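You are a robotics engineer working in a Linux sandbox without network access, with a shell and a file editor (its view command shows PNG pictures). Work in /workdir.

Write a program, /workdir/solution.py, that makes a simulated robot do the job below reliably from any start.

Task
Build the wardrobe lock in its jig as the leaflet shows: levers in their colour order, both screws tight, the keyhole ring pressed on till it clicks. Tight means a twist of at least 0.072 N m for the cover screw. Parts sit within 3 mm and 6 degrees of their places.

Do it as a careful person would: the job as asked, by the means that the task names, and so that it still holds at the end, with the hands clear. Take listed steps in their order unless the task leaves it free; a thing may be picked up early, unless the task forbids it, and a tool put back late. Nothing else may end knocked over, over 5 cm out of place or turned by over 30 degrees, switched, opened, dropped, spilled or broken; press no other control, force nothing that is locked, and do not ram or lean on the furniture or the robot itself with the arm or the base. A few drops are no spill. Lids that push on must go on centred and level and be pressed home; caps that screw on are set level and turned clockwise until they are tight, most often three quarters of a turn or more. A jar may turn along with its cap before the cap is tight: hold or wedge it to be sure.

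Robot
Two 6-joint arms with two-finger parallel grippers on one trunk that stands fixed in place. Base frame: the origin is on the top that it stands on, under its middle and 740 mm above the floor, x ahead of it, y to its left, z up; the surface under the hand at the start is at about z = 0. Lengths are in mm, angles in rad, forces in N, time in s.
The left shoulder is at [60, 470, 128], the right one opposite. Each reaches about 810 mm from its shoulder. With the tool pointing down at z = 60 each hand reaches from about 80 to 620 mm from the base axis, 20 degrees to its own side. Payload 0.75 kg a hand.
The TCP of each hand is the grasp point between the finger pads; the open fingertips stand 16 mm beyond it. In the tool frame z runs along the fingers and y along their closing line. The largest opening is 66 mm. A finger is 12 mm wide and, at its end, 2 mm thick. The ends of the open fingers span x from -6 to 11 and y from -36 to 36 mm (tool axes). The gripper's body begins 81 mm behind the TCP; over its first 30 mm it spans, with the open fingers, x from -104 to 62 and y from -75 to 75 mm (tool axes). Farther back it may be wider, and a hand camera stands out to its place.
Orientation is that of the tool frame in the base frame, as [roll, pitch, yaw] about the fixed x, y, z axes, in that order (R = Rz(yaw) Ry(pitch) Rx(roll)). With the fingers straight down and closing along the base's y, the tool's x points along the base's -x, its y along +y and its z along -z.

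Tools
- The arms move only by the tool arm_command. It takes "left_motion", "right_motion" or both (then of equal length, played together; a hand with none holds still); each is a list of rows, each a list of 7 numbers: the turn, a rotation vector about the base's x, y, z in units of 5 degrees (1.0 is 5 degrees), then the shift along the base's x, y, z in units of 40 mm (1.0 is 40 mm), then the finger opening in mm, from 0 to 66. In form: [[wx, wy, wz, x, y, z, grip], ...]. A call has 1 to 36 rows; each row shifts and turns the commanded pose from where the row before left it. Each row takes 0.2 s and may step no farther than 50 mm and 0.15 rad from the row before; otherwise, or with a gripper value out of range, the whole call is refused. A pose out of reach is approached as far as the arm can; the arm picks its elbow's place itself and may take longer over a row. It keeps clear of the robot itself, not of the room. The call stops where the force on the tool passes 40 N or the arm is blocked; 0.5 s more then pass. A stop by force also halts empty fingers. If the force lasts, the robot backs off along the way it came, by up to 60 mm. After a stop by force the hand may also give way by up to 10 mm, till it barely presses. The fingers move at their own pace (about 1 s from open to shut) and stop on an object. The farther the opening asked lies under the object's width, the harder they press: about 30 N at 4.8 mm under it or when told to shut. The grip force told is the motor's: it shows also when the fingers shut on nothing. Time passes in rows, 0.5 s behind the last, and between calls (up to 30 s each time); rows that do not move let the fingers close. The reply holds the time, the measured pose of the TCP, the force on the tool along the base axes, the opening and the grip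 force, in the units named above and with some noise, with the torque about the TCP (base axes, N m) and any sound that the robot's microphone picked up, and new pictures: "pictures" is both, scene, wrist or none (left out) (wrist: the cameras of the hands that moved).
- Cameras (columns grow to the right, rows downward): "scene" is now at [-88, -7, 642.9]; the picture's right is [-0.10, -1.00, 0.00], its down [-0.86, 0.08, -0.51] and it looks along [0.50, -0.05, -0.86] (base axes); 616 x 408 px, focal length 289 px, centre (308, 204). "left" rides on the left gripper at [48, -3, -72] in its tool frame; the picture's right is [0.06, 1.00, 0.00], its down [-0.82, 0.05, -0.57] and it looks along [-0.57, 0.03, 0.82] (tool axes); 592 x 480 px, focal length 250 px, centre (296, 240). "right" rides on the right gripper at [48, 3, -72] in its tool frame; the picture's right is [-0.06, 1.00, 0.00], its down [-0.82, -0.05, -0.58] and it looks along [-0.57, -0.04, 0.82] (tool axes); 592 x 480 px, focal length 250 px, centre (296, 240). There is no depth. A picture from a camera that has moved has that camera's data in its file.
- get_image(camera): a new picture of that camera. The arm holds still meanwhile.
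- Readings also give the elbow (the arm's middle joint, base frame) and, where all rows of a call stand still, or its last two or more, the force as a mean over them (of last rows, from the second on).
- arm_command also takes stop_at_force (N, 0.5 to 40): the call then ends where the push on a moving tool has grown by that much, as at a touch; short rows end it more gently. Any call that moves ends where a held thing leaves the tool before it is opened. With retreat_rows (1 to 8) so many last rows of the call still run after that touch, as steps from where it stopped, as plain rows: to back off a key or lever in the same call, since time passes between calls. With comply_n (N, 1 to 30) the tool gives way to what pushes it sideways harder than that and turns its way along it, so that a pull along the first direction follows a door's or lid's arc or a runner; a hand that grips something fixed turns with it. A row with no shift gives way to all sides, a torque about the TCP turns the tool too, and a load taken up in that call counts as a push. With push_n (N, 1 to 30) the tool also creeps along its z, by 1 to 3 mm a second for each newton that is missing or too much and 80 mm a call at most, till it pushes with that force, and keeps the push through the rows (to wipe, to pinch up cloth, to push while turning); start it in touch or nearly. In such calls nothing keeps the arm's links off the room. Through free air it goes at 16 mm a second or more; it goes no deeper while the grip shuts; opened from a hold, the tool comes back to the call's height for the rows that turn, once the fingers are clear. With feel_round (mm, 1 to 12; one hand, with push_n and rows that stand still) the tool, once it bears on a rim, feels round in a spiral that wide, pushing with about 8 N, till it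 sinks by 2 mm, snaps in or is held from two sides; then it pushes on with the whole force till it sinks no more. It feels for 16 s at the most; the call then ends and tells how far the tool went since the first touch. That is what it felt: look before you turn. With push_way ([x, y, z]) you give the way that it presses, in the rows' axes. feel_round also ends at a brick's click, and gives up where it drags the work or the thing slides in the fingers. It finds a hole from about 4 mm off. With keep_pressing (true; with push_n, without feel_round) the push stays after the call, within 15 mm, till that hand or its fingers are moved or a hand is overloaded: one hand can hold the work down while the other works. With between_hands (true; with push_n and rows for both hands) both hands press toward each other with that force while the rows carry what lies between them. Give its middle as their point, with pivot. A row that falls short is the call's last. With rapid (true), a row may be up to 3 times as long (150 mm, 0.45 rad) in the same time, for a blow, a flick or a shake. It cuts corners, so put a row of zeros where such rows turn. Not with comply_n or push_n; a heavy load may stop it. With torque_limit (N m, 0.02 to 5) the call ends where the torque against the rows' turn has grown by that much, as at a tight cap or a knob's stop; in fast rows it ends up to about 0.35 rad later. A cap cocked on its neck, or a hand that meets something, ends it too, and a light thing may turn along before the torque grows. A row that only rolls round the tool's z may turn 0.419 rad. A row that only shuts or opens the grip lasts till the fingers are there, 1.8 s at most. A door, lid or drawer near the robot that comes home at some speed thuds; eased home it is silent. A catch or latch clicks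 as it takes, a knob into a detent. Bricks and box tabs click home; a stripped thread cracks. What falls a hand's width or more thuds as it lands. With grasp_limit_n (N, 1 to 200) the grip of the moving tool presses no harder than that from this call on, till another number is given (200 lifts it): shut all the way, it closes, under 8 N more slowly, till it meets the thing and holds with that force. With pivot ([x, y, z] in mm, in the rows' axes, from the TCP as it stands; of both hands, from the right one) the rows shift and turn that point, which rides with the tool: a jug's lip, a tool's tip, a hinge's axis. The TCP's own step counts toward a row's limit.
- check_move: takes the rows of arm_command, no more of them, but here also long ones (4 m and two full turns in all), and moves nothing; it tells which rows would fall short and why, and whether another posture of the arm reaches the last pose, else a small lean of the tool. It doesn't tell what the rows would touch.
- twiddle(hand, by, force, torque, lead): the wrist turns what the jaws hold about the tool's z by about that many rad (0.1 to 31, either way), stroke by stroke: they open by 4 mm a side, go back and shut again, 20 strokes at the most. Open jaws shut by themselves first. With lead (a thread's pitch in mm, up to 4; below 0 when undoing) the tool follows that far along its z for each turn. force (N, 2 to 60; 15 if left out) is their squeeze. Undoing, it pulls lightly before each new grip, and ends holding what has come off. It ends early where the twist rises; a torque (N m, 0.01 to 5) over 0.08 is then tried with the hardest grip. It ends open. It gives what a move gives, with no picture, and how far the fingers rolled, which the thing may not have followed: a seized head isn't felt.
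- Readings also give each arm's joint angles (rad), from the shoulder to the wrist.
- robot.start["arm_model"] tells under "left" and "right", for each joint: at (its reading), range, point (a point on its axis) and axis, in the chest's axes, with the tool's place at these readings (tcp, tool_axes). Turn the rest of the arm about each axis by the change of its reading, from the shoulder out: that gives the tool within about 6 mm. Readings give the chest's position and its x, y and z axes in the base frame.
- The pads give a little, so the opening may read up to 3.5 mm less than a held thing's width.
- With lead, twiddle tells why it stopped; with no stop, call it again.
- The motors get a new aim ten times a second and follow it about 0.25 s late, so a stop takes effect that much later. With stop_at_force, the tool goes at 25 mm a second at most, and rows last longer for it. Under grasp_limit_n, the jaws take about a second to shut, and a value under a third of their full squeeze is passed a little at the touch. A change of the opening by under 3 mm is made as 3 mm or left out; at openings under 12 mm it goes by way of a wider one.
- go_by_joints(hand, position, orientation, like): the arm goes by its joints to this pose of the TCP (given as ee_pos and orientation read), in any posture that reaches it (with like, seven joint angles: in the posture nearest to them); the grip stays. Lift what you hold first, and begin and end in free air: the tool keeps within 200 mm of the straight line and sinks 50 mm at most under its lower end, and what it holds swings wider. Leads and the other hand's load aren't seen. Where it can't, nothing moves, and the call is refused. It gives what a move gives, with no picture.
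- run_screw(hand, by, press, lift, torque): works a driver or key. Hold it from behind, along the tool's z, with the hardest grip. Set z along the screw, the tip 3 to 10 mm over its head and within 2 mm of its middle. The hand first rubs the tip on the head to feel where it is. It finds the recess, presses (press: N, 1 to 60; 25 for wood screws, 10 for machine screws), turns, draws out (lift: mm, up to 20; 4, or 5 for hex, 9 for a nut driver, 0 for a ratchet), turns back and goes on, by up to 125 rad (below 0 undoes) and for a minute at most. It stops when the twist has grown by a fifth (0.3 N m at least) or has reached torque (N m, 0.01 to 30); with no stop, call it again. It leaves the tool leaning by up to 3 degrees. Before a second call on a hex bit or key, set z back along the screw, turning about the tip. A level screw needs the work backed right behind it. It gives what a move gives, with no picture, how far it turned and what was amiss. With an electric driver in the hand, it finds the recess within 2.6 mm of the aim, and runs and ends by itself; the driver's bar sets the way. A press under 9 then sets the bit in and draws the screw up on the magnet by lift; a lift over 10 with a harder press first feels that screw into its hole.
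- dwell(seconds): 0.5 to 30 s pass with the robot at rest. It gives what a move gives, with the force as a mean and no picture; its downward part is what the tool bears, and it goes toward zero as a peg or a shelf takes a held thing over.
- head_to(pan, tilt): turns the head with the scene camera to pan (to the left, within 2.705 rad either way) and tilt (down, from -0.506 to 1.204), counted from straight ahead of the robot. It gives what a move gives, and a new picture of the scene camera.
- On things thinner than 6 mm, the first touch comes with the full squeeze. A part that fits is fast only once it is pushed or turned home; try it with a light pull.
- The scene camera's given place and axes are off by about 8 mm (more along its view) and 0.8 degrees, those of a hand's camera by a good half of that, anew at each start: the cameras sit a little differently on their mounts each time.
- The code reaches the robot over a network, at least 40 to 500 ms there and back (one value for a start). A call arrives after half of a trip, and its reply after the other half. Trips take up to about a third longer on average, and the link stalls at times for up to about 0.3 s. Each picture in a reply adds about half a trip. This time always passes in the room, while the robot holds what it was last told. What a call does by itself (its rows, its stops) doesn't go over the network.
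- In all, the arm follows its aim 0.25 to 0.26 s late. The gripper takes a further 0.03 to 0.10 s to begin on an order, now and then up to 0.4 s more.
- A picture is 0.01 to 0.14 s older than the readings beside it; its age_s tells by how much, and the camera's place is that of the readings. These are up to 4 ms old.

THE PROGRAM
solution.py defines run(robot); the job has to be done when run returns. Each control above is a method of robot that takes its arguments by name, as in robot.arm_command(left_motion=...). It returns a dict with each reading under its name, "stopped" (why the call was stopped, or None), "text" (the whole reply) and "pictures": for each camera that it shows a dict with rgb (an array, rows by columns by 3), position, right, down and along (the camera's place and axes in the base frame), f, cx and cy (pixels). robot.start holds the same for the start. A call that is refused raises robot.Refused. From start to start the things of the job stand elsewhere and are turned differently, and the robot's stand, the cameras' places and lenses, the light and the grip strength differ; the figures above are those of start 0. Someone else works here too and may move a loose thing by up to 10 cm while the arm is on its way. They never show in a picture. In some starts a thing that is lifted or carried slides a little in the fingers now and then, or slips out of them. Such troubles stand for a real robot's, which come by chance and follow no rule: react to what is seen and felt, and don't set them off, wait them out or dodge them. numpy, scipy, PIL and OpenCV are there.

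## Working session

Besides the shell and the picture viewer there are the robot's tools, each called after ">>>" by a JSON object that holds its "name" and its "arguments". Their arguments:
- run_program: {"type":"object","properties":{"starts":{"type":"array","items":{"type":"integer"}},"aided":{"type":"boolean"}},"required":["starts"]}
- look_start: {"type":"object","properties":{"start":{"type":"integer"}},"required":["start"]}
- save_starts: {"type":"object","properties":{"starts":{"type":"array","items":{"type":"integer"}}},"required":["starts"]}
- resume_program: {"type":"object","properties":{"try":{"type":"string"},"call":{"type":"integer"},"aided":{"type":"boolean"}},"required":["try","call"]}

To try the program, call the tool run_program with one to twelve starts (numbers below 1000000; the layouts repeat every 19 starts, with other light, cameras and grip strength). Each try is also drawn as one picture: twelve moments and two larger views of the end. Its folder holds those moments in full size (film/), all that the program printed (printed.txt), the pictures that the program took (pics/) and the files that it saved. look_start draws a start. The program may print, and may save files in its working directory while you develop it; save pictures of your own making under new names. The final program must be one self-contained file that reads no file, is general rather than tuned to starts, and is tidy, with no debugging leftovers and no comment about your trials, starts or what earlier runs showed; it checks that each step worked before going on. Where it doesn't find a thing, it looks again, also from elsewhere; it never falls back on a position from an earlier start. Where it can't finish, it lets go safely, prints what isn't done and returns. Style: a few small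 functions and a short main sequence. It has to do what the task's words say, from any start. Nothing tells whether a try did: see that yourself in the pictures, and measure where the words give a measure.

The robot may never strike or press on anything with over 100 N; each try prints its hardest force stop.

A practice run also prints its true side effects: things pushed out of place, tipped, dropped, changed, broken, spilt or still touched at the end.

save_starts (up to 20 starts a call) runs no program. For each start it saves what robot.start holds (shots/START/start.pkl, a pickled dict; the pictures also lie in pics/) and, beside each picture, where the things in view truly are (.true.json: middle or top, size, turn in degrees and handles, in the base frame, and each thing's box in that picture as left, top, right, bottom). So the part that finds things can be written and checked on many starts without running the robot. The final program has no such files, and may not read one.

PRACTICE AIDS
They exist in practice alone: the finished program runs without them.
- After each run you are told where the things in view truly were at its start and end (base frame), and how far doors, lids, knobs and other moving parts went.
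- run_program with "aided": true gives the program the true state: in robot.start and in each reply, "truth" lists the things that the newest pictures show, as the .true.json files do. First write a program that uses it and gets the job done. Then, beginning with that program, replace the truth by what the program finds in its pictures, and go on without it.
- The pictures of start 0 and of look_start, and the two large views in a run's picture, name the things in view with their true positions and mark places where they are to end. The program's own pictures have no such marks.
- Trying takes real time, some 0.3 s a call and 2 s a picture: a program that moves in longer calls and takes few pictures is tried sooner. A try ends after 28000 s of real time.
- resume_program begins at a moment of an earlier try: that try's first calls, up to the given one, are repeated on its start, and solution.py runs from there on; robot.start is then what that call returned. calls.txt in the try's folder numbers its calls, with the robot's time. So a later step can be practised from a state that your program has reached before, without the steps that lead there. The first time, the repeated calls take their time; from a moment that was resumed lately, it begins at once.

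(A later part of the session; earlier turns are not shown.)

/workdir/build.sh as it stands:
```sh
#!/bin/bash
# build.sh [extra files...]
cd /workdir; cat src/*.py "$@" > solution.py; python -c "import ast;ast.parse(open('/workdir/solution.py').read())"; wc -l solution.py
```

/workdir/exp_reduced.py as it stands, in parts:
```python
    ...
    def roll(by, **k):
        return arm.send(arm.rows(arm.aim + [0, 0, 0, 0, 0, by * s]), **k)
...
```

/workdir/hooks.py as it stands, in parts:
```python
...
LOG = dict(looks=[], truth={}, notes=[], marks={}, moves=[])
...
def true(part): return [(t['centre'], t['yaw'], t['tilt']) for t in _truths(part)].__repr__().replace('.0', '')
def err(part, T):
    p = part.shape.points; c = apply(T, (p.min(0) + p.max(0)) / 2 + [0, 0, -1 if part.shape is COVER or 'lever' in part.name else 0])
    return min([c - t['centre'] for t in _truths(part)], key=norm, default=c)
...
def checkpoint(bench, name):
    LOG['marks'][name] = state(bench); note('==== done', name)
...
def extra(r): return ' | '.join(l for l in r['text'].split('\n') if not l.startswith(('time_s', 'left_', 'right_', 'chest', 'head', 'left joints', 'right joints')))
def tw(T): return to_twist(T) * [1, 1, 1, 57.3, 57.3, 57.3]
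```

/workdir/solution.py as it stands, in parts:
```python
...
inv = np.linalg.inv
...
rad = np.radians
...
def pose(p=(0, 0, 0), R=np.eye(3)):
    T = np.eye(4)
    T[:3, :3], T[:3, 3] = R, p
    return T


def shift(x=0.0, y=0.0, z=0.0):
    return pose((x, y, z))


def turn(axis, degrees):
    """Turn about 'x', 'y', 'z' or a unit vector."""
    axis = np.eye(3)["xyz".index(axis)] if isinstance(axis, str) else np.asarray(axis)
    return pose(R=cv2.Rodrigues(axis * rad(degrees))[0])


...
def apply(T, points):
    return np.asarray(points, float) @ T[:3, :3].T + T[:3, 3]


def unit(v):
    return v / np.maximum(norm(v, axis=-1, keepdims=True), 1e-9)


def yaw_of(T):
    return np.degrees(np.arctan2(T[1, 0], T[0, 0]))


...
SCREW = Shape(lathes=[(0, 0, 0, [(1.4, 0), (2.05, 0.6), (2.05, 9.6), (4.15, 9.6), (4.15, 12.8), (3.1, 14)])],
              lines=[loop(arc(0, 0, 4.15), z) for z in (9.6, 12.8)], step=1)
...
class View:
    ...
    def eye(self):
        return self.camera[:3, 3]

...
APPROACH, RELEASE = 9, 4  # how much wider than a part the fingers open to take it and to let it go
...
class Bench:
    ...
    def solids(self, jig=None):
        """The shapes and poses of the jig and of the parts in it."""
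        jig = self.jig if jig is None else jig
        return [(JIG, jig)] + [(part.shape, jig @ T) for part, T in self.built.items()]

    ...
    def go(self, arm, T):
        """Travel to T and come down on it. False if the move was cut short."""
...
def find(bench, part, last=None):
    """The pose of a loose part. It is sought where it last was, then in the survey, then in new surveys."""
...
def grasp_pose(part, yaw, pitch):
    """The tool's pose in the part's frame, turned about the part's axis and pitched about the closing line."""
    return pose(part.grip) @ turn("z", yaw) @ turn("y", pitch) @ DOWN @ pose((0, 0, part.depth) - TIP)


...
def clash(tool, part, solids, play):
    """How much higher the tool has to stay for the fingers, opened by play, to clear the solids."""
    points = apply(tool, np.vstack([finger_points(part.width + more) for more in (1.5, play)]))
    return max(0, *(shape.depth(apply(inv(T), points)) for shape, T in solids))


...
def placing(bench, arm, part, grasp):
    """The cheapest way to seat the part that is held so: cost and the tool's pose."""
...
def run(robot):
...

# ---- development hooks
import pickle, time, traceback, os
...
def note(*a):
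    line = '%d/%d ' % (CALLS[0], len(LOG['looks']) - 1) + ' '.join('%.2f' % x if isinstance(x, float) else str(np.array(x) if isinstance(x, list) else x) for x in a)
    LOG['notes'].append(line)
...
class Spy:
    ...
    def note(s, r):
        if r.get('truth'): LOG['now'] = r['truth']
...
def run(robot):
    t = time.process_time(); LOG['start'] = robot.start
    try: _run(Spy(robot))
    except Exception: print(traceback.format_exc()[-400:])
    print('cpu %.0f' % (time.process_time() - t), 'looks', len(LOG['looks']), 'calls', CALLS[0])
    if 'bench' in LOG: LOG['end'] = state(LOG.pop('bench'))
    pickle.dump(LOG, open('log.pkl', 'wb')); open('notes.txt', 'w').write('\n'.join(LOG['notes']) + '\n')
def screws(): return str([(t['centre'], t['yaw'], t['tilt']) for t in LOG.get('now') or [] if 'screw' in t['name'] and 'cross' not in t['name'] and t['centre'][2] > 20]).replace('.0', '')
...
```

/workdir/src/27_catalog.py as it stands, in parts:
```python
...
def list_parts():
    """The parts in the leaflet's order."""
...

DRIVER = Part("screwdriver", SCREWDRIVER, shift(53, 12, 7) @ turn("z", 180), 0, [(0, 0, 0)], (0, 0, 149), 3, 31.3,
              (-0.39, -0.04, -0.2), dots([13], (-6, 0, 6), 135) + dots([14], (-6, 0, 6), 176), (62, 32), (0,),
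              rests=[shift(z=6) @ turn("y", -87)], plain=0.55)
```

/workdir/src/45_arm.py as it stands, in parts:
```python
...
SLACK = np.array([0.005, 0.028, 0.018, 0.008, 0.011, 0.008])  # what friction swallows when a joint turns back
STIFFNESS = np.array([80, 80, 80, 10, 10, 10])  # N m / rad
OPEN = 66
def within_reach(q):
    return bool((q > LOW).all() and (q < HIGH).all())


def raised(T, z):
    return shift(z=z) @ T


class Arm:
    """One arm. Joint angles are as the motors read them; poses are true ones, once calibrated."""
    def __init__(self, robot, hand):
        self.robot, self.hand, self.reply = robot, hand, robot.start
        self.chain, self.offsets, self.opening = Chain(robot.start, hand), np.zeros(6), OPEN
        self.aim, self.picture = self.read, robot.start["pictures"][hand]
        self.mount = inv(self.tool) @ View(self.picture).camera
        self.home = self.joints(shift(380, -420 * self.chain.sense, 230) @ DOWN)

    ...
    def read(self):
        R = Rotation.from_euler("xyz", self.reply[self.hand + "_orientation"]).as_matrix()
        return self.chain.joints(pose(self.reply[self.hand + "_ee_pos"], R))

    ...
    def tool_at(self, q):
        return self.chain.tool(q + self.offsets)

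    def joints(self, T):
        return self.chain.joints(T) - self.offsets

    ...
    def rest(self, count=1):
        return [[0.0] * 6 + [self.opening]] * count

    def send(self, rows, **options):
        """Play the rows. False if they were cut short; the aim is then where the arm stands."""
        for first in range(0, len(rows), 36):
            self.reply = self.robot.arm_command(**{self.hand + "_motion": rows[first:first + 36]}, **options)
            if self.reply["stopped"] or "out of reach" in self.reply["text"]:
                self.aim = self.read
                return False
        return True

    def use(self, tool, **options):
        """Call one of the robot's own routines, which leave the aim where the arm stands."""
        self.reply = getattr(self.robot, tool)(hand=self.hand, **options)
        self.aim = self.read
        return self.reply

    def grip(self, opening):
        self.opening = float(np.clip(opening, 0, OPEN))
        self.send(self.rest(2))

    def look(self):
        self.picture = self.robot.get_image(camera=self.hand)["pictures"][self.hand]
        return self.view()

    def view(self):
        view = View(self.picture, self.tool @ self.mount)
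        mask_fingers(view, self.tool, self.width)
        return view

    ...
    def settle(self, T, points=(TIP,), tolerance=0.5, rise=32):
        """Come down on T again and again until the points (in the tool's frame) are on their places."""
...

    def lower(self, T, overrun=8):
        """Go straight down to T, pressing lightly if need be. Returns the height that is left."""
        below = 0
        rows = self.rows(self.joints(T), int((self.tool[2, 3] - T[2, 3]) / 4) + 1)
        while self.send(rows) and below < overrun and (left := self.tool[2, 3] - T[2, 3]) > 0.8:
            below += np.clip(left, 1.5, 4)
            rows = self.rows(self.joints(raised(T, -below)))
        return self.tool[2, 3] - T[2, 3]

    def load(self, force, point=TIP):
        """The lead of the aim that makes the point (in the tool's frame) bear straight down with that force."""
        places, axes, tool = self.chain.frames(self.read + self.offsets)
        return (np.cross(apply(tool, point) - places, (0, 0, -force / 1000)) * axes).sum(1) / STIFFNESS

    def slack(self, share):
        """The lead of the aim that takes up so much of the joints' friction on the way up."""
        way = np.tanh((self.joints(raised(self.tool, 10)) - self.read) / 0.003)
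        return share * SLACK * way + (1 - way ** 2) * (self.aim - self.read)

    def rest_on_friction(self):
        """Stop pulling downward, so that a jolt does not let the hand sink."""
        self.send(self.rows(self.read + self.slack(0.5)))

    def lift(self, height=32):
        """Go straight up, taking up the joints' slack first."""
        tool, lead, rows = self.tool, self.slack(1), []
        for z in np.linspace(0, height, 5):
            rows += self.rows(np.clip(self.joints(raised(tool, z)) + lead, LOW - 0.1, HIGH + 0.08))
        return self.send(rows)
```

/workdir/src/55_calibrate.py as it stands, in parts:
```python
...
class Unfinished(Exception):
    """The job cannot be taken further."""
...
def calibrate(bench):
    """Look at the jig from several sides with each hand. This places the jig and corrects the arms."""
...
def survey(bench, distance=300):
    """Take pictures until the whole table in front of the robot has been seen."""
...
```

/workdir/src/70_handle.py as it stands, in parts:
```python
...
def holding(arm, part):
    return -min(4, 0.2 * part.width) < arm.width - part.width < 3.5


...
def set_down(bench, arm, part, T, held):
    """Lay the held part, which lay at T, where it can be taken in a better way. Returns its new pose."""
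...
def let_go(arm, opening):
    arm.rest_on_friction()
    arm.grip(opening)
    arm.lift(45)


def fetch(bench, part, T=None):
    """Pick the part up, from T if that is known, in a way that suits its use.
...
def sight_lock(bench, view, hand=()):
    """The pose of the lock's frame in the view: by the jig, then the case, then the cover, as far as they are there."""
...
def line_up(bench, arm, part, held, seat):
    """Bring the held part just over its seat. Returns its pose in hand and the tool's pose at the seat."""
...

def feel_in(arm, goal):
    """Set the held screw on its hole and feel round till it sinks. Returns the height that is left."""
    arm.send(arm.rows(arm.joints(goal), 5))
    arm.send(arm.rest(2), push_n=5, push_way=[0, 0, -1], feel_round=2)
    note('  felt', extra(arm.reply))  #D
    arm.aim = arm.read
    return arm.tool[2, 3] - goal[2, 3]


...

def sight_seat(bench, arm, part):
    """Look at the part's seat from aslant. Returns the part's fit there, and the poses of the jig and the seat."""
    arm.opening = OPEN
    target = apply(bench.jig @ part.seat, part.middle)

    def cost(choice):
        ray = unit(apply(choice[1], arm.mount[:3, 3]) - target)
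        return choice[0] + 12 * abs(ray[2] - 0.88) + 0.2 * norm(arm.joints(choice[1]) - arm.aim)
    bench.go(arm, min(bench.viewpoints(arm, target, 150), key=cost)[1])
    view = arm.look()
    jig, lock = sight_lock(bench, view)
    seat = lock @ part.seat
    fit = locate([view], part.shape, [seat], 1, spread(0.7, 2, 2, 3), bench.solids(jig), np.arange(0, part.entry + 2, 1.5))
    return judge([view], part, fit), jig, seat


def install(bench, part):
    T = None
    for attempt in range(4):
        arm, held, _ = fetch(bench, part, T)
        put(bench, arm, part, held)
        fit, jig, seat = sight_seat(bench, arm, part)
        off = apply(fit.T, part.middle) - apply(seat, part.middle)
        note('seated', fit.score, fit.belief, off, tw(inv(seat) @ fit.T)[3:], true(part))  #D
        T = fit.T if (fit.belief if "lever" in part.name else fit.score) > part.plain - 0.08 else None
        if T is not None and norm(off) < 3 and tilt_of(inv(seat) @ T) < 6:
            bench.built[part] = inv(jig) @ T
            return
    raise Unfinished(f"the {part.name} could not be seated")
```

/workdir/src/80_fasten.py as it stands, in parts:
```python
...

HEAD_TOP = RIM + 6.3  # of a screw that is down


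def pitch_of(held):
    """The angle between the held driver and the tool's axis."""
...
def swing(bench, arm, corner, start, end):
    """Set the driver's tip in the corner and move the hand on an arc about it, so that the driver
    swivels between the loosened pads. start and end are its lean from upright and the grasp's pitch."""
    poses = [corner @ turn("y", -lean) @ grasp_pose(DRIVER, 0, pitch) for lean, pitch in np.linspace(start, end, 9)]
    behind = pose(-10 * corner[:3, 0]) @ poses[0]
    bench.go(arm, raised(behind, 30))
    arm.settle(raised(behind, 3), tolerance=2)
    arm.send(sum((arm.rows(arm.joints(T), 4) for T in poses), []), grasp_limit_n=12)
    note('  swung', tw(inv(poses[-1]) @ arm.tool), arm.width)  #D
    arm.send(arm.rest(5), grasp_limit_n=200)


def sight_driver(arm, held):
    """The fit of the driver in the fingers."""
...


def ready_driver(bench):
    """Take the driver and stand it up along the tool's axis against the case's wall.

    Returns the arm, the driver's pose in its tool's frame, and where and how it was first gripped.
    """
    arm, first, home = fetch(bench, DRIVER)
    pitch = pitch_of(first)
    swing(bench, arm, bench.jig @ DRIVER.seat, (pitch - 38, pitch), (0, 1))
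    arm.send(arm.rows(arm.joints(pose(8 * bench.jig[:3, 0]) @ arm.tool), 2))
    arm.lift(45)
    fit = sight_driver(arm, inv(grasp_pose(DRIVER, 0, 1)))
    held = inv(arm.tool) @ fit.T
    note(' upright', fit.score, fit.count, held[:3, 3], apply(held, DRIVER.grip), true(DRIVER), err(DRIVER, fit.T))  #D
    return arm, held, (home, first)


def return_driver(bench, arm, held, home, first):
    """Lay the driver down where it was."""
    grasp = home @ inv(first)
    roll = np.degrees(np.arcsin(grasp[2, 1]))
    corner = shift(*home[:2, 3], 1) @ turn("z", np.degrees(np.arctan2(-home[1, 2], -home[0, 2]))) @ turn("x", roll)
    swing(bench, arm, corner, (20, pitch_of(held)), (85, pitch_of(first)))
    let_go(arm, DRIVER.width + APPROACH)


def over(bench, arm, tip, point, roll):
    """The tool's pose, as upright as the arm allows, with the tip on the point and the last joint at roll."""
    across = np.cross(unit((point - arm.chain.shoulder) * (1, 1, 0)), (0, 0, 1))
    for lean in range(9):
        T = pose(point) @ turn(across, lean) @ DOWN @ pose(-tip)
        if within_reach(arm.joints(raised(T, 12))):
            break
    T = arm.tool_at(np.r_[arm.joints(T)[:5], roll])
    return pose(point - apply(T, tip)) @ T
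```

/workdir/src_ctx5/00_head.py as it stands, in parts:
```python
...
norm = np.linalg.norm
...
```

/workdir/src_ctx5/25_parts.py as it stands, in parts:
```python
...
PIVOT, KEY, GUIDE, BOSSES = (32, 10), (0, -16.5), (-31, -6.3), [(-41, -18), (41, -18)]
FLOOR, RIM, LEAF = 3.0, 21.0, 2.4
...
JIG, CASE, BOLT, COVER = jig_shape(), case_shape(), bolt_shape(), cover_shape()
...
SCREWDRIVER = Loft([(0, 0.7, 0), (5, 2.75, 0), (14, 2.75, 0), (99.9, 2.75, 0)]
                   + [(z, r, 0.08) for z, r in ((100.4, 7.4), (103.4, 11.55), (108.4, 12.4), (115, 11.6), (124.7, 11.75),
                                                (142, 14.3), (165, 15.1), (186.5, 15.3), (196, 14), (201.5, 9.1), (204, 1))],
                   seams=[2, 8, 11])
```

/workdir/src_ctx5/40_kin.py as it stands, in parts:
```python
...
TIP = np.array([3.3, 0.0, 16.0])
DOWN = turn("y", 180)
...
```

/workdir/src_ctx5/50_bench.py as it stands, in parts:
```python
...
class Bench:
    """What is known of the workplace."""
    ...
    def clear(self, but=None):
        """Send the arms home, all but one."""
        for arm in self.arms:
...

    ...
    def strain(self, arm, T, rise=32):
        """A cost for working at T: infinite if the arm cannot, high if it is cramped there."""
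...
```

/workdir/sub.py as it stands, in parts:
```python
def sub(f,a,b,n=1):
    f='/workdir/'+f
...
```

```bash
cd /workdir && cat exp_reduced.py exp.py dev.py ds.py sub.py; ls runs | tail -20
```

```text
def run(robot):
    bench = Bench(robot); LOG['bench'] = bench
    parts = list_parts()
    bench.clear(); calibrate(bench); survey(bench); checkpoint(bench, 'survey')
    for part in [parts[i] for i in (0, 2, 10, 13, 11, 12)]:
        try:
            if part is parts[13]: survey(bench)
            install(bench, part); checkpoint(bench, part.name)
        except Unfinished as e:
            print(e)
            if part.shape in (CASE, COVER): return
    arm, held, (home, first) = ready_driver(bench); s = arm.chain.sense; tip = held[:3, 3]
    checkpoint(bench, 'driver')
    def say(tag): note(tag, apply(arm.tool, tip) - head, 'q6 %.0f lag %.0f' % (np.degrees(arm.read[5]), 1000 * (arm.aim - arm.read)[5]), arm.reply['right_contact_force'], arm.reply['right_wrist_torque'][2], screws())
    def roll(by, **k):
        return arm.send(arm.rows(arm.aim + [0, 0, 0, 0, 0, by * s]), **k)
    def approach(boss, up, q6):
        nonlocal head, tip, held
        head = apply(bench.jig, (*boss, HEAD_TOP))
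        arm.settle(over(bench, arm, tip, head + (0, 0, up + 9), q6), [tip], 2, rise=14)
        fit = sight_driver(arm, held); held = inv(arm.tool) @ fit.T; tip = held[:3, 3]
        head = apply(sight_lock(bench, arm.view(), [(SCREWDRIVER, fit.T)])[1], (*boss, HEAD_TOP))
        arm.settle(over(bench, arm, tip, head + (0, 0, up + 5), q6), [tip], 0.6, rise=14)
        note(' tip', fit.score, tip)
    head = None
    if holding(arm, DRIVER) and norm(tip[:2]) < 12:
        if parts[11] in bench.built:
            for k in range(2):
                approach(BOSSES[0], 5, 0.0)
                arm.use('run_screw', by=45, press=8, lift=4, torque=0.1); note(extra(arm.reply)); arm.look(); say('run')
                arm.lift(20)
        if parts[12] in bench.built and holding(arm, DRIVER):
            for k in range(10):
                up = max(0, 5 - 0.7 * k)
                approach(BOSSES[1], up, -2.7 * s)
                T = over(bench, arm, tip, head + (0, 0, up - 2), -2.7 * s)
                arm.lower(T, overrun=3); say('down')
                arm.send(arm.rows(arm.joints(T) + arm.load(6, tip), 3))
                ok = roll(4.8, torque_limit=0.06, pictures='wrist'); say('rolled')
                if not ok: break
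                arm.lift(12)
            if not ok:
                if arm.read[5] * s > 1.8:
                    arm.lift(12); approach(BOSSES[1], 0, -2.7 * s); T = over(bench, arm, tip, head + (0, 0, -2), -2.7 * s)
                    arm.lower(T, overrun=3); arm.send(arm.rows(arm.joints(T) + arm.load(6, tip), 3)); roll(4.8, torque_limit=0.06, pictures='wrist'); say('rolled')
                arm.send(arm.rows(arm.read + arm.load(6, tip), 3))
                for k in range(16):
                    roll(0.03 if k < 8 else 0.09, pictures='wrist'); say('step')
                    if 'crack' in arm.reply['text']: break
        arm.lift(40)
    if holding(arm, DRIVER):
        return_driver(bench, arm, held, home, first); arm.look(); note('back', true(DRIVER), err(DRIVER, home))
    bench.clear()


def run(robot):
    bench = Bench(robot); LOG['bench'] = bench
    parts = list_parts(); arm = bench.arms[0]
    t = [t for t in robot.start['truth'] if 'driver' in t['name']][0]
    n = {336: 4, 378: 3, 334: 15, 436: 9, 337: 16, 353: 7}[int(t['centre'][0])]
    bench.clear()
    if n in (9, 7):
        arm.grip(0); rng = np.random.default_rng(n); out = LOG['K'] = []
        spot = np.array([250, -65, 12.]); way = unit((spot - arm.chain.shoulder) * (1, 1, 0)); bearing = np.degrees(np.arctan2(way[1], way[0]))
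        def rec(tag): out.append((tag, arm.aim.copy(), arm.read, arm.reply.get('right_mean force', arm.reply['right_contact_force']), arm.reply['right_wrist_torque']))
        for yaw, tilt in ((0, 0), (0, -40), (0, 30), (80, -40)):
            T = pose(spot) @ turn('z', bearing - yaw) @ turn('y', tilt) @ DOWN @ pose(-TIP)
            bench.go(arm, raised(T, 25)); arm.settle(raised(T, 14), tolerance=2)
            for z in range(12, -30, -3):
                ok = arm.send(arm.rows(arm.joints(raised(T, z))) + arm.rest(3)); rec((tilt, 'down', z))
                if not ok or arm.tool[2, 3] - T[2, 3] - z > 16: break
            robot.dwell(seconds=6); arm.send(arm.rest(3)); rec((tilt, 'dwell', 0))
            T = raised(T, arm.tool[2, 3] - T[2, 3]); arm.lift(20)
            for scale in ((1, 1, 1, 1, 1, 1), (1, 1, 1, 2.5, 2.5, 1), (1, 1, 1, .4, .4, 1), (1, 1, 2, 1, 1, 1)):
                arm.settle(raised(T, 8), tolerance=2); arm.send(arm.rows(arm.joints(raised(T, -1)), 4) + arm.rest(3)); rec((tilt, scale, 0))
                q, lead = arm.read, arm.load(0.4) * scale
                for f in (4, 8, 14, 20):
                    ok = arm.send(arm.rows(q + f * lead, 3) + arm.rest(3))
                    if not ok: break
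                    rec((tilt, scale, f))
                arm.send(arm.rows(q, 4)); arm.lift(20)
            arm.settle(raised(T, 8), tolerance=2); arm.send(arm.rows(arm.joints(raised(T, -1)), 4))
            if tilt == 0:
                for f in (5, 15, 25):
                    arm.send(arm.rest(15), push_n=f, push_way=[0, 0, -1], keep_pressing=True); rec((tilt, 'push', f)); note(extra(arm.reply))
            arm.use('go_by_joints', position=(np.array(arm.reply['right_ee_pos']) + (0, 0, 60)).tolist(), orientation=arm.reply['right_orientation'])
        return
    calibrate(bench)
    c = [t for t in robot.start['truth'] if 'lock case' in t['name']][0]
    T = find(bench, parts[0], shift(*c['centre'][:2], 5) @ turn('z', c['yaw']))
    a, held, _ = fetch(bench, parts[0], T); put(bench, a, parts[0], held)
    D = shift(*t['centre'][:2], 6) @ turn('z', t['yaw']) @ shift(103.3) @ turn('y', -87)
    DRIVER.plain = 0.45
    def say(tag):
        arm.look(); d = _truths(DRIVER); note(tag, 'w %.1f' % arm.width, 'tool', apply(inv(corner) @ arm.tool, TIP), 'pitch %.1f' % np.degrees(np.arcsin(-(inv(corner) @ arm.tool)[0, 2])), *[x for t in d for x in (apply(inv(corner), t['centre']), t['yaw'], t['tilt'], t['foot_top_z'][0])])
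    for G, depth, force in {4: ((149, 3, 12), (165, 3, 12), (178, 3, 12)), 3: ((149, 8, 12), (165, 8, 12), (178, 8, 12)), 15: ((149, 3, 7), (158, 5, 8), (170, 5, 20))}[n]:
        DRIVER.grip, DRIVER.depth = (0, 0, G), depth; note('#####', G, depth, force)
        arm, first, home = fetch(bench, DRIVER, find(bench, DRIVER, D)); pitch = pitch_of(first); D = home
        corner = bench.jig @ DRIVER.seat @ shift(z=6)
        poses = [corner @ turn("y", -lean) @ grasp_pose(DRIVER, 0, p) for lean, p in np.linspace((pitch - 38, pitch), (0, 1), 9)]
        behind = pose(-10 * corner[:3, 0]) @ poses[0]
        bench.go(arm, raised(behind, 30)); arm.settle(raised(behind, -3), tolerance=2); say('start')
        for i in (0, 3, 6):
            arm.send(sum((arm.rows(arm.joints(T), 4) for T in poses[i:i + 3]), []), grasp_limit_n=force); say('swing')
        arm.send(arm.rest(5), grasp_limit_n=200); say('tight')
        arm.send(arm.rows(arm.joints(pose(12 * bench.jig[:3, 0]) @ raised(arm.tool, 4)), 2)); say('back')
        arm.lift(45); say('up')
        fit = sight_driver(arm, inv(grasp_pose(DRIVER, 0, 4))); held = inv(arm.tool) @ fit.T
        note(' upright', fit.score, fit.count, held[:3, 3], apply(held, DRIVER.grip))
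        return_driver(bench, arm, held, home, first)
import glob,pickle,sys,json,time
for _f in sorted(glob.glob('/workdir/src/*.py')):
    exec(compile(open(_f).read(),_f,'exec'))
from ds import *
np.set_printoptions(precision=2,suppress=True,linewidth=160)
def overlay(view,items,s=3,box=None,others=(),label=None,margin=15):
    im=view.rgb; allp=[]
    for shape,T in items:
        P,t=visible_edges(view,shape,T,others)
        if len(P): allp.append(view.project(apply(T,P)))
    allp=np.vstack(allp) if allp else np.array([[0,0],[591,479.]])
    if box is None:
        x0,y0=np.maximum(allp.min(0)-margin,0).astype(int); x1,y1=np.minimum(allp.max(0)+margin,im.shape[1::-1]).astype(int)
    else: x0,y0,x1,y1=box
    if s>20: s=s/max(x1-x0,y1-y0)
    c=crop(im,x0,y0,x1,y1,s,label,0,0.7)
    for u,v in allp:
        cv2.circle(c,(int((u-x0+.5)*s*16-8),int((v-y0+.5)*s*16-8)),12,(255,0,0),-1,cv2.LINE_AA,4)
    return c
def bundle(make,params,free,obs,iters=8,reaches=(3,2,1.5,1,1,.8,.7,.7),psig=1.0):
    """obs: list of [view,T]; refines params and poses"""
    p0=dict(params)
    for it in range(iters):
        reach=reaches[min(it,len(reaches)-1)]
        sh=make(params); eps=1e-4
        shs=[make({**params,k:params[k]+eps}) for k in free]
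        n=len(free); H=np.eye(n)/psig**2; g=np.array([p0[k]-params[k] for k in free])/psig**2
        back=[];sc=[]
        for o in obs:
            view,T=o[:2]
            f=fit_edges([view],sh,T,spread(10,10,5,5),reaches=(reach,reach)); T=o[1]=f.T; sc.append(f.score)
            eye=apply(inv(T),view.eye); P,t=sh.edges(eye)
            keep=view.sees(apply(T,P))&(norm(np.cross(t,unit(P-eye)),axis=1)>.25)&~sh.hides(P,eye)
            off,st,J=edge_terms(view,P[keep],t[keep],T,reach)
            K=[]
            for s2 in shs:
                P2,_=s2.edges(eye)
                K.append(((P2-P)[keep]/eps*J[:,:3]).sum(1) if len(P2)==len(P) else np.zeros(keep.sum()))
            K=np.array(K).T; w=st/(1+(off/(.6*reach))**2)**2
            A=J.T*w@J+np.diag(1/spread(10,10,5,5)**2); B=J.T*w@K
            H+=K.T*w@K-B.T@np.linalg.solve(A,B); g+=K.T@(w*off)-B.T@np.linalg.solve(A,J.T@(w*off))
            back.append((A,B,J.T@(w*off)))
        d=np.linalg.solve(H,g)
        for k,x in zip(free,d): params[k]+=x
        for o,(A,B,b) in zip(obs,back): o[1]=o[1]@from_twist(np.linalg.solve(A,b-B@d))
    print('scores',np.array(sc)); sd=np.sqrt(np.diag(inv(H)))
    print(', '.join(f'{k}={params[k]:.2f}({s:.2f})' for k,s in zip(free,sd)))
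    return params
def rough_mask(view):
    g=cv2.GaussianBlur(view.rgb.astype('f4').max(2),(0,0),1)
    m=np.zeros(g.shape,'u1')
    cv2.fillPoly(m,[np.array([[0,215],[215,175],[222,215],[140,480],[0,480]]),np.array([[592,225],[365,180],[358,220],[440,480],[592,480]])],1)
    view.free=1-m
    return view
def multi(v,sh,T,r=8,n=1,sig=spread(8,6,3,4),reaches=(10,7,5,4,3,2,1.5,1.5),yaws=(0,)):
    best=None
    for dx in np.linspace(-r,r,2*n+1):
      for dy in np.linspace(-r,r,2*n+1):
       for a in yaws:
        f=fit_edges([v],sh,shift(dx,dy,0)@T@turn('z',a),sig,reaches=reaches)
        if best is None or f.score>best.score: best=f
    return best
def V(r): return rough_mask(View(r['pictures'][r['h']]))
def toolT(r,h): return pose(r[h+'_ee_pos'],Rotation.from_euler('xyz',r[h+'_orientation']).as_matrix())
def nominal(r,h): return inv(toolT(r,h))@View(r['pictures'][h]).camera
def HV(r,mount,h=None,tool=None):
    h=h or r['h']; tool=toolT(r,h) if tool is None else tool
    v=View(r['pictures'][h],tool@mount); mask_fingers(v,tool,r[h+'_width']); return v
JIGS={0:(300,-80),1:(200,20),2:(250,-80),3:(250,-30),4:(200,20),5:(250,-30),6:(250,-30),7:(250,-30),8:(250,-130),9:(250,-30),10:(300,20),11:(300,20),12:(300,-80),13:(200,20),14:(200,20),15:(250,20),16:(300,-80),17:(250,-130),18:(250,20)}
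RUNS=sorted(glob.glob('/workdir/runs/01[23]_start*'))
def look_view(l):
    rgb=cv2.imdecode(l['jpg'],1)
    v=View(dict(rgb=rgb,f=l['f'],cx=296,cy=240,right=[1,0,0],down=[0,1,0],along=[0,0,1],position=[0,0,0]),l['camera'])
    mask_fingers(v,l['tool'],l['width']); v.tool=l['tool']; v.h=l['h']; return v
def LD(run): return pickle.load(open(run+'/log.pkl','rb'))
def note(*a): pass
def err(*a): pass
def true(*a): pass
def bench_of(run,mark='end'):
    L=LD('/workdir/runs/'+run); S=L['end'] if mark=='end' else L['marks'][mark]; P={p.name:p for p in list_parts()}
    b=Bench(SimpleNamespace(start=L['start'])); b.jig,b.leaflets=S['jig'],S['leaflets']
    for a,x in zip(b.arms,S['arms']): a.offsets,a.mount,a.aim,a.opening=x
    b.built={P[n]:T for n,T in S['built'].items()}
    return b,L,P
def show(run,idx,cols=4,s=.8,box=None):
    L=LD('/workdir/runs/'+run); ims=[]
    for i in idx:
        im=cv2.imdecode(L['looks'][i]['jpg'],1); x0,y0,x1,y1=box or (0,0,592,480)
        ims.append(crop(im,x0,y0,x1,y1,s,i,0))
    return ims
import pickle,numpy as np,cv2
def load(run):
    return pickle.load(open(f'runs/{run}/log.pkl','rb'))
def img(r): return r['pictures'][r['h']]['rgb']
def grid(ims,cols,out='v/a.png'):
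    H=max(i.shape[0] for i in ims); W=max(i.shape[1] for i in ims)
    rows=(len(ims)+cols-1)//cols
    M=np.zeros((rows*H,cols*W,3),np.uint8)
    for k,i in enumerate(ims): M[k//cols*H:k//cols*H+i.shape[0],k%cols*W:k%cols*W+i.shape[1]]=i
    cv2.imwrite(out,M[:,:,::-1])
def crop(im,x0,y0,x1,y1,s,label=None,ticks=20,gamma=0.75):
    c=cv2.resize(im[y0:y1,x0:x1],None,fx=s,fy=s,interpolation=cv2.INTER_CUBIC)
    c=(255*(c/255.)**gamma).astype(np.uint8)
    if ticks:
        for x in range(-(-x0//ticks)*ticks,x1,ticks):
            X=int((x-x0+.5)*s); cv2.line(c,(X,0),(X,6),(0,255,255),1); cv2.putText(c,str(x),(X-10,16),0,0.33,(0,255,255),1)
        for y in range(-(-y0//ticks)*ticks,y1,ticks):
            Y=int((y-y0+.5)*s); cv2.line(c,(0,Y),(6,Y),(0,255,255),1); cv2.putText(c,str(y),(8,Y+3),0,0.33,(0,255,255),1)
    if label is not None: cv2.putText(c,str(label),(35,35),0,0.6,(255,255,0),2)
    return c
def camT(p):
    T=np.eye(4); T[:3,:3]=np.array([p['right'],p['down'],p['along']]).T; T[:3,3]=p['position']; return T
def rect(im,Tco,f,z,x0,x1,y0,y1,s,step=10,label=None):
    # Tco: object->camera ; output x right, y up
    xs=x0+(np.arange(int((x1-x0)*s))+.5)/s; ys=y1-(np.arange(int((y1-y0)*s))+.5)/s
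    X,Y=np.meshgrid(xs,ys); P=np.stack([X,Y,X*0+z],-1)@Tco[:3,:3].T+Tco[:3,3]
    u=P[...,0]/P[...,2]*f+im.shape[1]/2-.5; v=P[...,1]/P[...,2]*f+im.shape[0]/2-.5
    c=cv2.remap(im,u.astype('f4'),v.astype('f4'),cv2.INTER_CUBIC)
    c=(255*(c/255.)**0.75).astype(np.uint8)
    if step:
      for x in range(-(-x0//step)*step,x1,step):
        cv2.putText(c,str(x),(int((x-x0)*s)-8,12),0,0.35,(0,255,255),1)
        for y in range(-(-y0//step)*step,y1,step):
            cv2.circle(c,(int((x-x0)*s),int((y1-y)*s)),1,(255,0,255),-1)
      for y in range(-(-y0//step)*step,y1,step): cv2.putText(c,str(y),(0,int((y1-y)*s)+4),0,0.35,(0,255,255),1)
    if label is not None: cv2.putText(c,str(label),(35,35),0,0.6,(255,255,0),2)
    return c
def T4(p,yaw=0):
    a=np.radians(yaw); T=np.eye(4); T[:2,:2]=[[np.cos(a),-np.sin(a)],[np.sin(a),np.cos(a)]]; T[:3,3]=p; return T
def sub(f,a,b,n=1):
    f='/workdir/'+f
    s=open(f).read(); assert a in s,(f,a); open(f,'w').write(s.replace(a,b,n))
031_start4
032_start4
033_start4
034_start4
035_start4
036_start4
037_start4
038_start4
039_start4
040_start12
040_start15
040_start2
040_start3
040_start4
040_start9
041_start15
041_start3
041_start4
041_start7
041_start9
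```

View /workdir/start0/pics/000_scene.png

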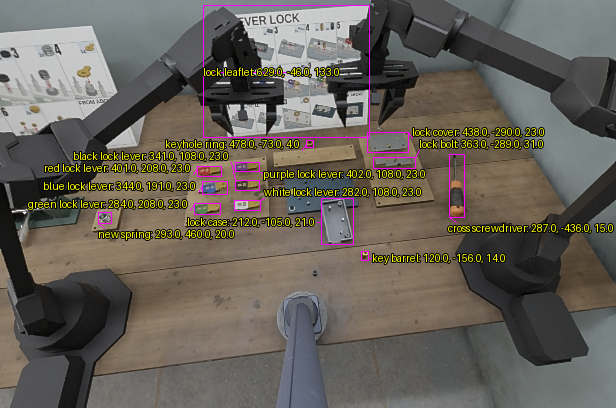

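```bash
cd /workdir && cat runs/041_start3/notes.txt | cut -c1-200 | tail -50; grep -n "run\b\|tip\|slid\|turned" runs/040_start4/notes.txt | cut -c1-300 | tail
```

```text
60/19 again screwdriver 0.56 [-1.8 -2.1 -3.7]
60/19  plan right 0.36 87.00
62/20  hover 0.60 326 [ 0.4  0.9 -3.7]
63/20   settle 1 [0.1 0.8 0.4]
66/20  grip 0.25 32.20 [ 0.1  0.1 -0.4]
69/20   settle 1 [-0.3  1.  -0.5]
70/21 start w 32.2 tool [-126.2    0.3   88.1] pitch 37.9 [-81.6   1.2  65.3] 90.00 38 15.00
72/22 swing w 32.5 tool [-97.7  -0.4  99.4] pitch 31.5 [-59.6   1.2  70.3] 93.00 49 8.00
74/23 swing w 31.5 tool [-54.   -1.8 121.6] pitch 17.4 [-31.6   0.3  85.3] 96.00 67 8.00
76/24 swing w 31.0 tool [ -3.8   0.2 130.7] pitch 2.6 [-0.6  2.4 89.2] 110.00 85 11.00
78/25 tight w 30.4 tool [ -3.6   0.1 130.6] pitch 2.4 [-0.6  2.4 89.2] 110.00 85 11.00
80/26 back w 30.4 tool [-14.   -0.1 129.8] pitch 2.5 [-7.6  1.4 89.2] 103.00 81 10.00
82/27 up w 30.4 tool [-14.3  -0.  170. ] pitch 2.7 [ -7.6   2.5 130.2] 104.00 82 51.00
83/28  upright 0.62 190 [-15.8   4.7 155. ] [6.6 0.1 7.8]
85/28   settle 1 [0.3 0.1 3.7]
86/28   swung [ 0.7 -0.  -5.8  0.5 -1.   0.1] 30.80
90/28 ##### 165 8 12
94/30 again screwdriver 0.62 [-2.  -0.1 -4.8]
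94/30  plan right 0.65 87.00
96/31  hover 0.62 361 [ 0.7  0.6 -1.3]
97/31   settle 1 [ 0.2  0.8 -0.1]
100/31  grip -0.81 31.90 [-0.7  0.   1. ]
103/31   settle 1 [-0.2  0.5  1.3]
104/32 start w 31.9 tool [-138.4    0.2  100.9] pitch 37.7 [-81.6   0.2  70.3] 90.00 43 16.00
106/33 swing w 32.1 tool [-105.3    0.6  111.4] pitch 31.4 [-57.6  -0.7  72.3] 87.00 51 7.00
108/34 swing w 31.8 tool [-57.3   0.  135.7] pitch 17.3 [-27.6   0.4  86.3] 91.00 69 9.00
110/35 swing w 31.6 tool [ -4.1   0.1 145.6] pitch 2.9 [ 5.4  0.5 92.2] 100.00 88 14.00
112/36 tight w 31.0 tool [ -2.8  -0.3 146.2] pitch 2.6 [ 6.4  0.5 92.2] 100.00 89 15.00
114/37 back w 31.0 tool [-11.8   0.9 143.1] pitch 3.0 [-3.6  1.4 89.2] 107.00 88 12.00
116/38 up w 31.0 tool [-14.5  -0.8 190.6] pitch 2.9 [ -5.5  -0.5 137.2] 103.00 88 59.00
117/39  upright 0.63 233 [ -6.6   0.2 169.1] [-2.6  0.   4.1]
119/39   settle 1 [-1.  -0.3  2.9]
120/39   swung [ 0.7  0.1 -8.5  0.2 -1.8  0.2] 31.60
124/39 ##### 178 8 12
128/41 again screwdriver 0.62 [-1.3 -1.2 -5.2]
128/41  plan right 0.99 87.00
130/42  hover 0.64 355 [ 0.8 -0.4 -0.6]
131/42   settle 1 [0.7 0.3 1. ]
135/42  grip -0.83 31.90 [-0.4  0.3  0.9]
138/42   settle 1 [ 0.7  0.4 -0.5]
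139/43 start w 31.9 tool [-149.1   -0.7  106.7] pitch 37.9 [-82.6   0.2  67.3] 90.00 38 17.00
141/44 swing w 32.1 tool [-114.4   -0.5  121.2] pitch 31.3 [-57.6   3.3  71.3] 94.00 50 7.00
143/45 swing w 31.9 tool [-61.4   0.1 148.2] pitch 16.9 [-26.6   4.4  86.3] 99.00 70 8.00
145/46 swing w 31.6 tool [ -5.4  -0.5 164. ] pitch 2.2 [ 5.4 -0.5 97.2] 89.00 88 19.00
147/47 tight w 31.0 tool [ -4.   -0.7 164.1] pitch 1.9 [ 5.4 -0.5 97.2] 90.00 88 19.00
149/48 back w 31.0 tool [-12.6  -1.7 156.3] pitch 2.9 [-4.6 -0.6 89.2] 129.00 89 12.00
151/49 up w 31.0 tool [-14.7  -1.5 205.6] pitch 2.3 [ -5.5  -0.5 139.2] 109.00 89 61.00
152/50  upright 0.66 243 [ -5.1  -1.  182.3] [-3.6  0.   4.3]
154/50   settle 1 [-1.3  0.3  2.5]
155/50   swung [-0.1  0.  -6.7  0.2 -1.4 -0.2] 31.60
```

```bash
cd /workdir && rm -rf src_ctx6 && cp -r src src_ctx6 && python - <<'EOF'
from sub import sub
sub('src/45_arm.py','[80, 80, 80, 10, 10, 10]','[150, 260, 300, 57, 85, 50]')
sub('src/45_arm.py','''        below = 0
        rows = self.rows(self.joints(T), int((self.tool[2, 3] - T[2, 3]) / 4) + 1)
        while self.send(rows) and below < overrun and (left := self.tool[2, 3] - T[2, 3]) > 0.8:
            below += np.clip(left, 1.5, 4)
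            rows = self.rows(self.joints(raised(T, -below)))
''','''        below, lead = 0, (self.tool_at(self.aim) - self.tool)[2, 3]
        rows = self.rows(self.joints(raised(T, lead)), int((self.tool[2, 3] - T[2, 3]) / 4) + 1)
        while self.send(rows) and below < overrun and (left := self.tool[2, 3] - T[2, 3]) > 0.8:
            below += np.clip(left, 1.5, 4)
            rows = self.rows(self.joints(raised(T, lead - below)))
''')
sub('src/45_arm.py','overrun=8','overrun=6')
sub('src/45_arm.py','''            if self.reply["stopped"] or "out''','''            self.clicked |= any("heard" in line and ("snap" in line or "click" in line) for line in self.reply["text"].split("\\n"))
            if self.reply["stopped"] or "out''')
sub('src/45_arm.py','''self.robot, self.hand, self.reply = robot, hand, robot.start''','''self.robot, self.hand, self.reply, self.clicked = robot, hand, robot.start, False''')
sub('src/45_arm.py','''    def slack(self, share):''','''    def roll(self, by, count=None, **options):
        """Turn the last joint clockwise by that many rad. False if the turn was cut short."""
        return self.send(self.rows(self.aim + np.eye(6)[5] * by * self.chain.sense, count), **options)

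    def slack(self, share):''')
sub('src/27_catalog.py','''shift(53, 12, 7) @ turn("z", 180), 0, [(0, 0, 0)], (0, 0, 149), 3, 31.3''','''shift(53, 12, 13) @ turn("z", 180), 0, [(0, 0, 0)], (0, 0, 165), 8, 31.3''')
sub('src/27_catalog.py','plain=0.55)','plain=0.5)')
s=open('src/70_handle.py').read()
a=s.index('def feel_in'); b=s.index('def sight_seat')
s=s[:a]+'''def ease_in(arm, goal):
    """Set the held screw on its hole and bear on it lightly. Returns the height that is left."""
    left = arm.lower(goal, overrun=0)
    note('  eased', left)  #D
    if left > 0.8:
        arm.send(arm.rows(arm.aim + arm.load(4), 3) + arm.rest(2))
    return arm.tool[2, 3] - goal[2, 3]


def put(bench, arm, part, held):
    """Seat the held part and let go of it. False if it would not go in and is still held."""
    tool = placing(bench, arm, part, inv(held))[1]
    seat = part.seat @ turn("z", yaw_of(inv(bench.jig) @ tool @ held) * part.round)
    along = unit((inv(bench.jig) @ tool)[:3, 0] * (1, 1, 0)) * (part.shape is SCREW)
    bench.go(arm, raised(tool, part.entry + 12))
    for aside in (0, 1.1, -1.1, 0, 2.2, -2.2):  # a screw's head hides its tip, which may have swung along the pads
        held, goal = line_up(bench, arm, part, held, pose(aside * along) @ seat)
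        if goal is None:
            break
        short = clash(goal, part, bench.solids(), RELEASE)
        left = (ease_in if part.shape is SCREW else Arm.lower)(arm, raised(goal, short))
        if part.shape is SCREW: arm.look(); note('   ', screws())  #D
        note(' lower', short, left, (apply(arm.tool, apply(held, part.keys)) - apply(goal, apply(held, part.keys)))[:, :2].ravel(), arm.reply[arm.hand + '_contact_force'])  #D
        if left < min(3, 0.4 * part.entry):
            break
        arm.lift(20)
    else:
        return False
    let_go(arm, part.width + RELEASE)
    return True


'''+s[b:]
s=s.replace('''        arm, held, _ = fetch(bench, part, T)
        put(bench, arm, part, held)
''','''        arm, held, T = fetch(bench, part, T)
        if not put(bench, arm, part, held):
            T = find(bench, part, set_down(bench, arm, part, T, held))
            continue
''')
open('src/70_handle.py','w').write(s)
sub('src/80_fasten.py','(pitch - 38, pitch), (0, 1))','(pitch - 38, pitch), (0, -1.2))')
sub('src/80_fasten.py','fit = sight_driver(arm, inv(grasp_pose(DRIVER, 0, 1)))','fit = sight_driver(arm, shift(-3, 0, -2) @ inv(grasp_pose(DRIVER, 0, 0)))')
sub('src/80_fasten.py','arm.settle(raised(behind, 3), tolerance=2)','arm.settle(behind, tolerance=2)')
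sub('src/80_fasten.py','corner = shift(*home[:2, 3], 1)','corner = shift(*home[:2, 3], 3)')
sub('src/80_fasten.py','''    arm.send(arm.rows(arm.joints(pose(8 * bench.jig[:3, 0]) @ arm.tool), 2))''','''    arm.send(arm.rows(arm.joints(pose(12 * bench.jig[:3, 0]) @ raised(arm.tool, 4)), 2))''')
EOF
grep -l "5.4" runs/03*/solution.py; python - <<'EOF'
import re
for r in ('037','038','039','036','035'):
    s=open(f'/workdir/runs/{r}_start4/solution.py').read()
    i=s.index('\ndef run(robot)'); j=s.index('# ---- development hooks')
    if '23.5' in s[i:j]: print(r); print(s[i:j]); print(open(f'/workdir/runs/{r}_start4/notes.txt').read()[-2500:] if __import__('os').path.exists(f'/workdir/runs/{r}_start4/notes.txt') else open(f'/workdir/runs/{r}_start4/printed.txt').read()[-2500:]); break
EOF
```

```text
(no output)
```

```bash
cd /workdir && grep -l "23\.5" runs/*/solution.py | head; for r in 035 036 037 038 039; do echo == $r; ls runs/${r}_start4 | tr '\n' ' '; awk '/^def run\(robot\)/{f=1} /development hooks/{exit} f' runs/${r}_start4/solution.py | grep -c torque_limit; done
```

```text
runs/011_start11/solution.py
runs/011_start17/solution.py
runs/012_start11/solution.py
runs/012_start17/solution.py
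runs/013_start0/solution.py
runs/013_start1/solution.py
runs/013_start10/solution.py
runs/013_start12/solution.py
runs/013_start13/solution.py
runs/013_start14/solution.py
== 035
calls.txt film.png log.pkl notes.txt printed.txt solution.py 0
== 036
calls.txt film.png log.pkl notes.txt printed.txt solution.py 0
== 037
calls.txt film film.png log.pkl notes.txt pics printed.txt solution.py 0
== 038
calls.txt film film.png log.pkl notes.txt pics printed.txt solution.py 0
== 039
calls.txt film film.png log.pkl notes.txt pics printed.txt solution.py 0
```

```bash
cd /workdir && python - <<'EOF'
from sub import sub
s=open('src/80_fasten.py').read()
i=s.index('def over(')
s=s[:i].rstrip()+'\n'
s=s.replace('''HEAD_TOP = RIM + 6.3  # of a screw that is down


''','')
open('src/80_driver.py','w').write(s)
import os; os.remove('src/80_fasten.py')
open('src/85_fasten.py','w').write('''

# ---------------------------------------------------------------- turning and pressing

HEAD_TOP = RIM + 6.3  # of a screw that is down
WOUND = -2.7  # the last joint's angle, counted clockwise, at which a stroke begins


def over(arm, tip, point, roll):
    """The tool's pose, as upright as the arm allows, with the tip on the point and the last joint at roll."""
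    across = np.cross(unit((point - arm.chain.shoulder) * (1, 1, 0)), (0, 0, 1))
    for lean in range(9):
        T = pose(point) @ turn(across, lean) @ DOWN @ pose(-tip)
        if within_reach(arm.joints(raised(T, 12))):
            break
    T = arm.tool_at(np.r_[arm.joints(T)[:5], roll * arm.chain.sense])
    return pose(point - apply(T, tip)) @ T


def hover(bench, tip, place, opening, roll):
    """Bring the handier arm's open fingers over a place in the lock. Returns the arm and its tool's pose there."""
    point = apply(bench.jig, place)
    arm = min(bench.arms, key=lambda arm: bench.strain(arm, over(arm, tip, point, roll)) + norm(arm.chain.shoulder - point) / 100)
    arm.opening = opening
    bench.go(arm, raised(over(arm, tip, point, roll), 30))
    return arm, over(arm, tip, apply(sight_lock(bench, arm.look())[1], place), roll)


def run_down(bench, screw):
    """Turn the screw down with the fingers until it bears on the cover."""
    pinch = np.array([0.5, 0, 16])
    arm, T = hover(bench, pinch, (*screw.seat[:2, 3], RIM + 3), 18, WOUND)
    for stroke in range(9):
        arm.settle(raised(T, 14), [pinch], tolerance=0.8)
        left = arm.lower(T, overrun=3)
        arm.rest_on_friction()
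        arm.grip(0)
        before = arm.width, apply(arm.tool, pinch) - apply(T, pinch)  #D
        free = arm.roll(-2 * WOUND, torque_limit=0.045)
        note('  spun', left, *before, arm.width, apply(arm.tool, pinch) - apply(T, pinch), np.degrees(arm.read[5]), arm.reply[arm.hand + '_wrist_torque'][2])  #D
        arm.grip(18)
        arm.lift(20)
        arm.look(); note('   ', screws())  #D
        if stroke > 4 and not free:
            break


def press_home(bench, ring):
    """Press on the ring's top with the fingertips until it clicks."""
    for force in (20, 30, 30, 30):
        if any(arm.clicked for arm in bench.arms):
            return
        arm, T = hover(bench, TIP, apply(ring.seat, (0, 0, 8)), 13.5, 0)
        arm.settle(raised(T, 14), tolerance=0.7)
        left = arm.lower(T, overrun=0)
        arm.send(arm.rest(20), push_n=force, push_way=[0, 0, -1])
        note('  pressed', force, left, tw(inv(T) @ arm.tool), arm.reply[arm.hand + '_contact_force'], arm.width, extra(arm.reply))  #D
        arm.aim = arm.read
        arm.lift(45)
        arm.look(); note('   ', true(ring))  #D
    raise Unfinished("the keyhole ring did not click")
''')
open('exp.py','w').write('''

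def run(robot):
    bench = Bench(robot); LOG['bench'] = bench
    parts = list_parts()
    variant = int(abs(robot.start['left_ee_pos'][0]) * 10) % 3; note('variant', variant)
    bench.clear(); calibrate(bench); survey(bench); checkpoint(bench, 'survey')
    for part in [parts[i] for i in (0, 2, 3, 10, 11, 12)]:
        try:
            install(bench, part)
            if part is parts[12] or part is parts[11] and variant: run_down(bench, part)
            checkpoint(bench, part.name)
        except Unfinished as e:
            print(e)
            if part.shape in (CASE, COVER): return
    try: drive(bench, parts)
    except Exception: print(traceback.format_exc()[-400:])
    install(bench, parts[13]); press_home(bench, parts[13])
    bench.clear()

def drive(bench, parts):
    arm, held, (home, first) = ready_driver(bench); s = arm.chain.sense; tip = held[:3, 3]
    checkpoint(bench, 'driver')
    def say(tag): note(tag, apply(arm.tool, tip) - head, 'q6 %.1f lag %.0f' % (np.degrees(arm.read[5]), 1000 * (arm.aim - arm.read)[5]), arm.reply['right_contact_force'], '%.3f' % arm.reply['right_wrist_torque'][2], screws())
    def approach(boss, up, q6):
        nonlocal head, tip, held
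        head = apply(bench.jig, (*boss, HEAD_TOP))
        arm.settle(over(arm, tip, head + (0, 0, up + 9), q6), [tip], 2, rise=14)
        fit = sight_driver(arm, held); held = inv(arm.tool) @ fit.T; tip = held[:3, 3]
        head = apply(sight_lock(bench, arm.view(), [(SCREWDRIVER, fit.T)])[1], (*boss, HEAD_TOP))
        arm.settle(over(arm, tip, head + (0, 0, up + 5), q6), [tip], 0.6, rise=14)
        note(' tip', fit.score, tip); arm.look()
    head = None
    if holding(arm, DRIVER) and norm(tip[:2]) < 12:
        if parts[12] in bench.built:
            for k in range(4):
                approach(BOSSES[1], 0, WOUND)
                T = over(arm, tip, head + (0, 0, -2), WOUND)
                arm.lower(T, overrun=3); say('down')
                arm.send(arm.rows(arm.aim + arm.load(6, tip), 3) + arm.rest(2)); arm.look(); say('loaded')
                for j in range(9):
                    ok = arm.roll(0.35, 14, torque_limit=0.06); say('rolled')
                    if not ok: break
                if not ok: break
                arm.lift(12)
            if not ok:
                arm.send(arm.rows(arm.read + arm.load(6, tip), 3)); arm.look(); say('again')
                for k in range(22):
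                    arm.roll(0.01 if k < 8 else 0.03 if k < 16 else 0.09, **({'pictures': 'wrist'} if k % 4 == 3 else {})); say('step')
                    if 'crack' in arm.reply['text']: break
            arm.lift(30)
        if parts[11] in bench.built and holding(arm, DRIVER):
            for k in range(2):
                approach(BOSSES[0], 5 if k == 0 else 0, 0.0)
                arm.use('run_screw', by=45, press=10, lift=4, torque=0.12); note(extra(arm.reply)); arm.look(); say('run')
                arm.lift(20)
        arm.lift(20)
    if holding(arm, DRIVER):
        return_driver(bench, arm, held, home, first); arm.look(); note('back', true(DRIVER), err(DRIVER, home))
''')
EOF
./build.sh exp.py hooks.py; python - <<'EOF'
import pickle
for n in range(19):
    s=pickle.load(open(f'/workdir/shots/{n}/start.pkl','rb')); print(n,int(abs(s['left_ee_pos'][0])*10)%3,end='; ')
EOF
```

```text
1649 solution.py
0 2; 1 1; 2 2; 3 1; 4 2; 5 2; 6 1; 7 0; 8 2; 9 0; 10 1; 11 1; 12 0; 13 1; 14 0; 15 1; 16 1; 17 2; 18 0; 
```

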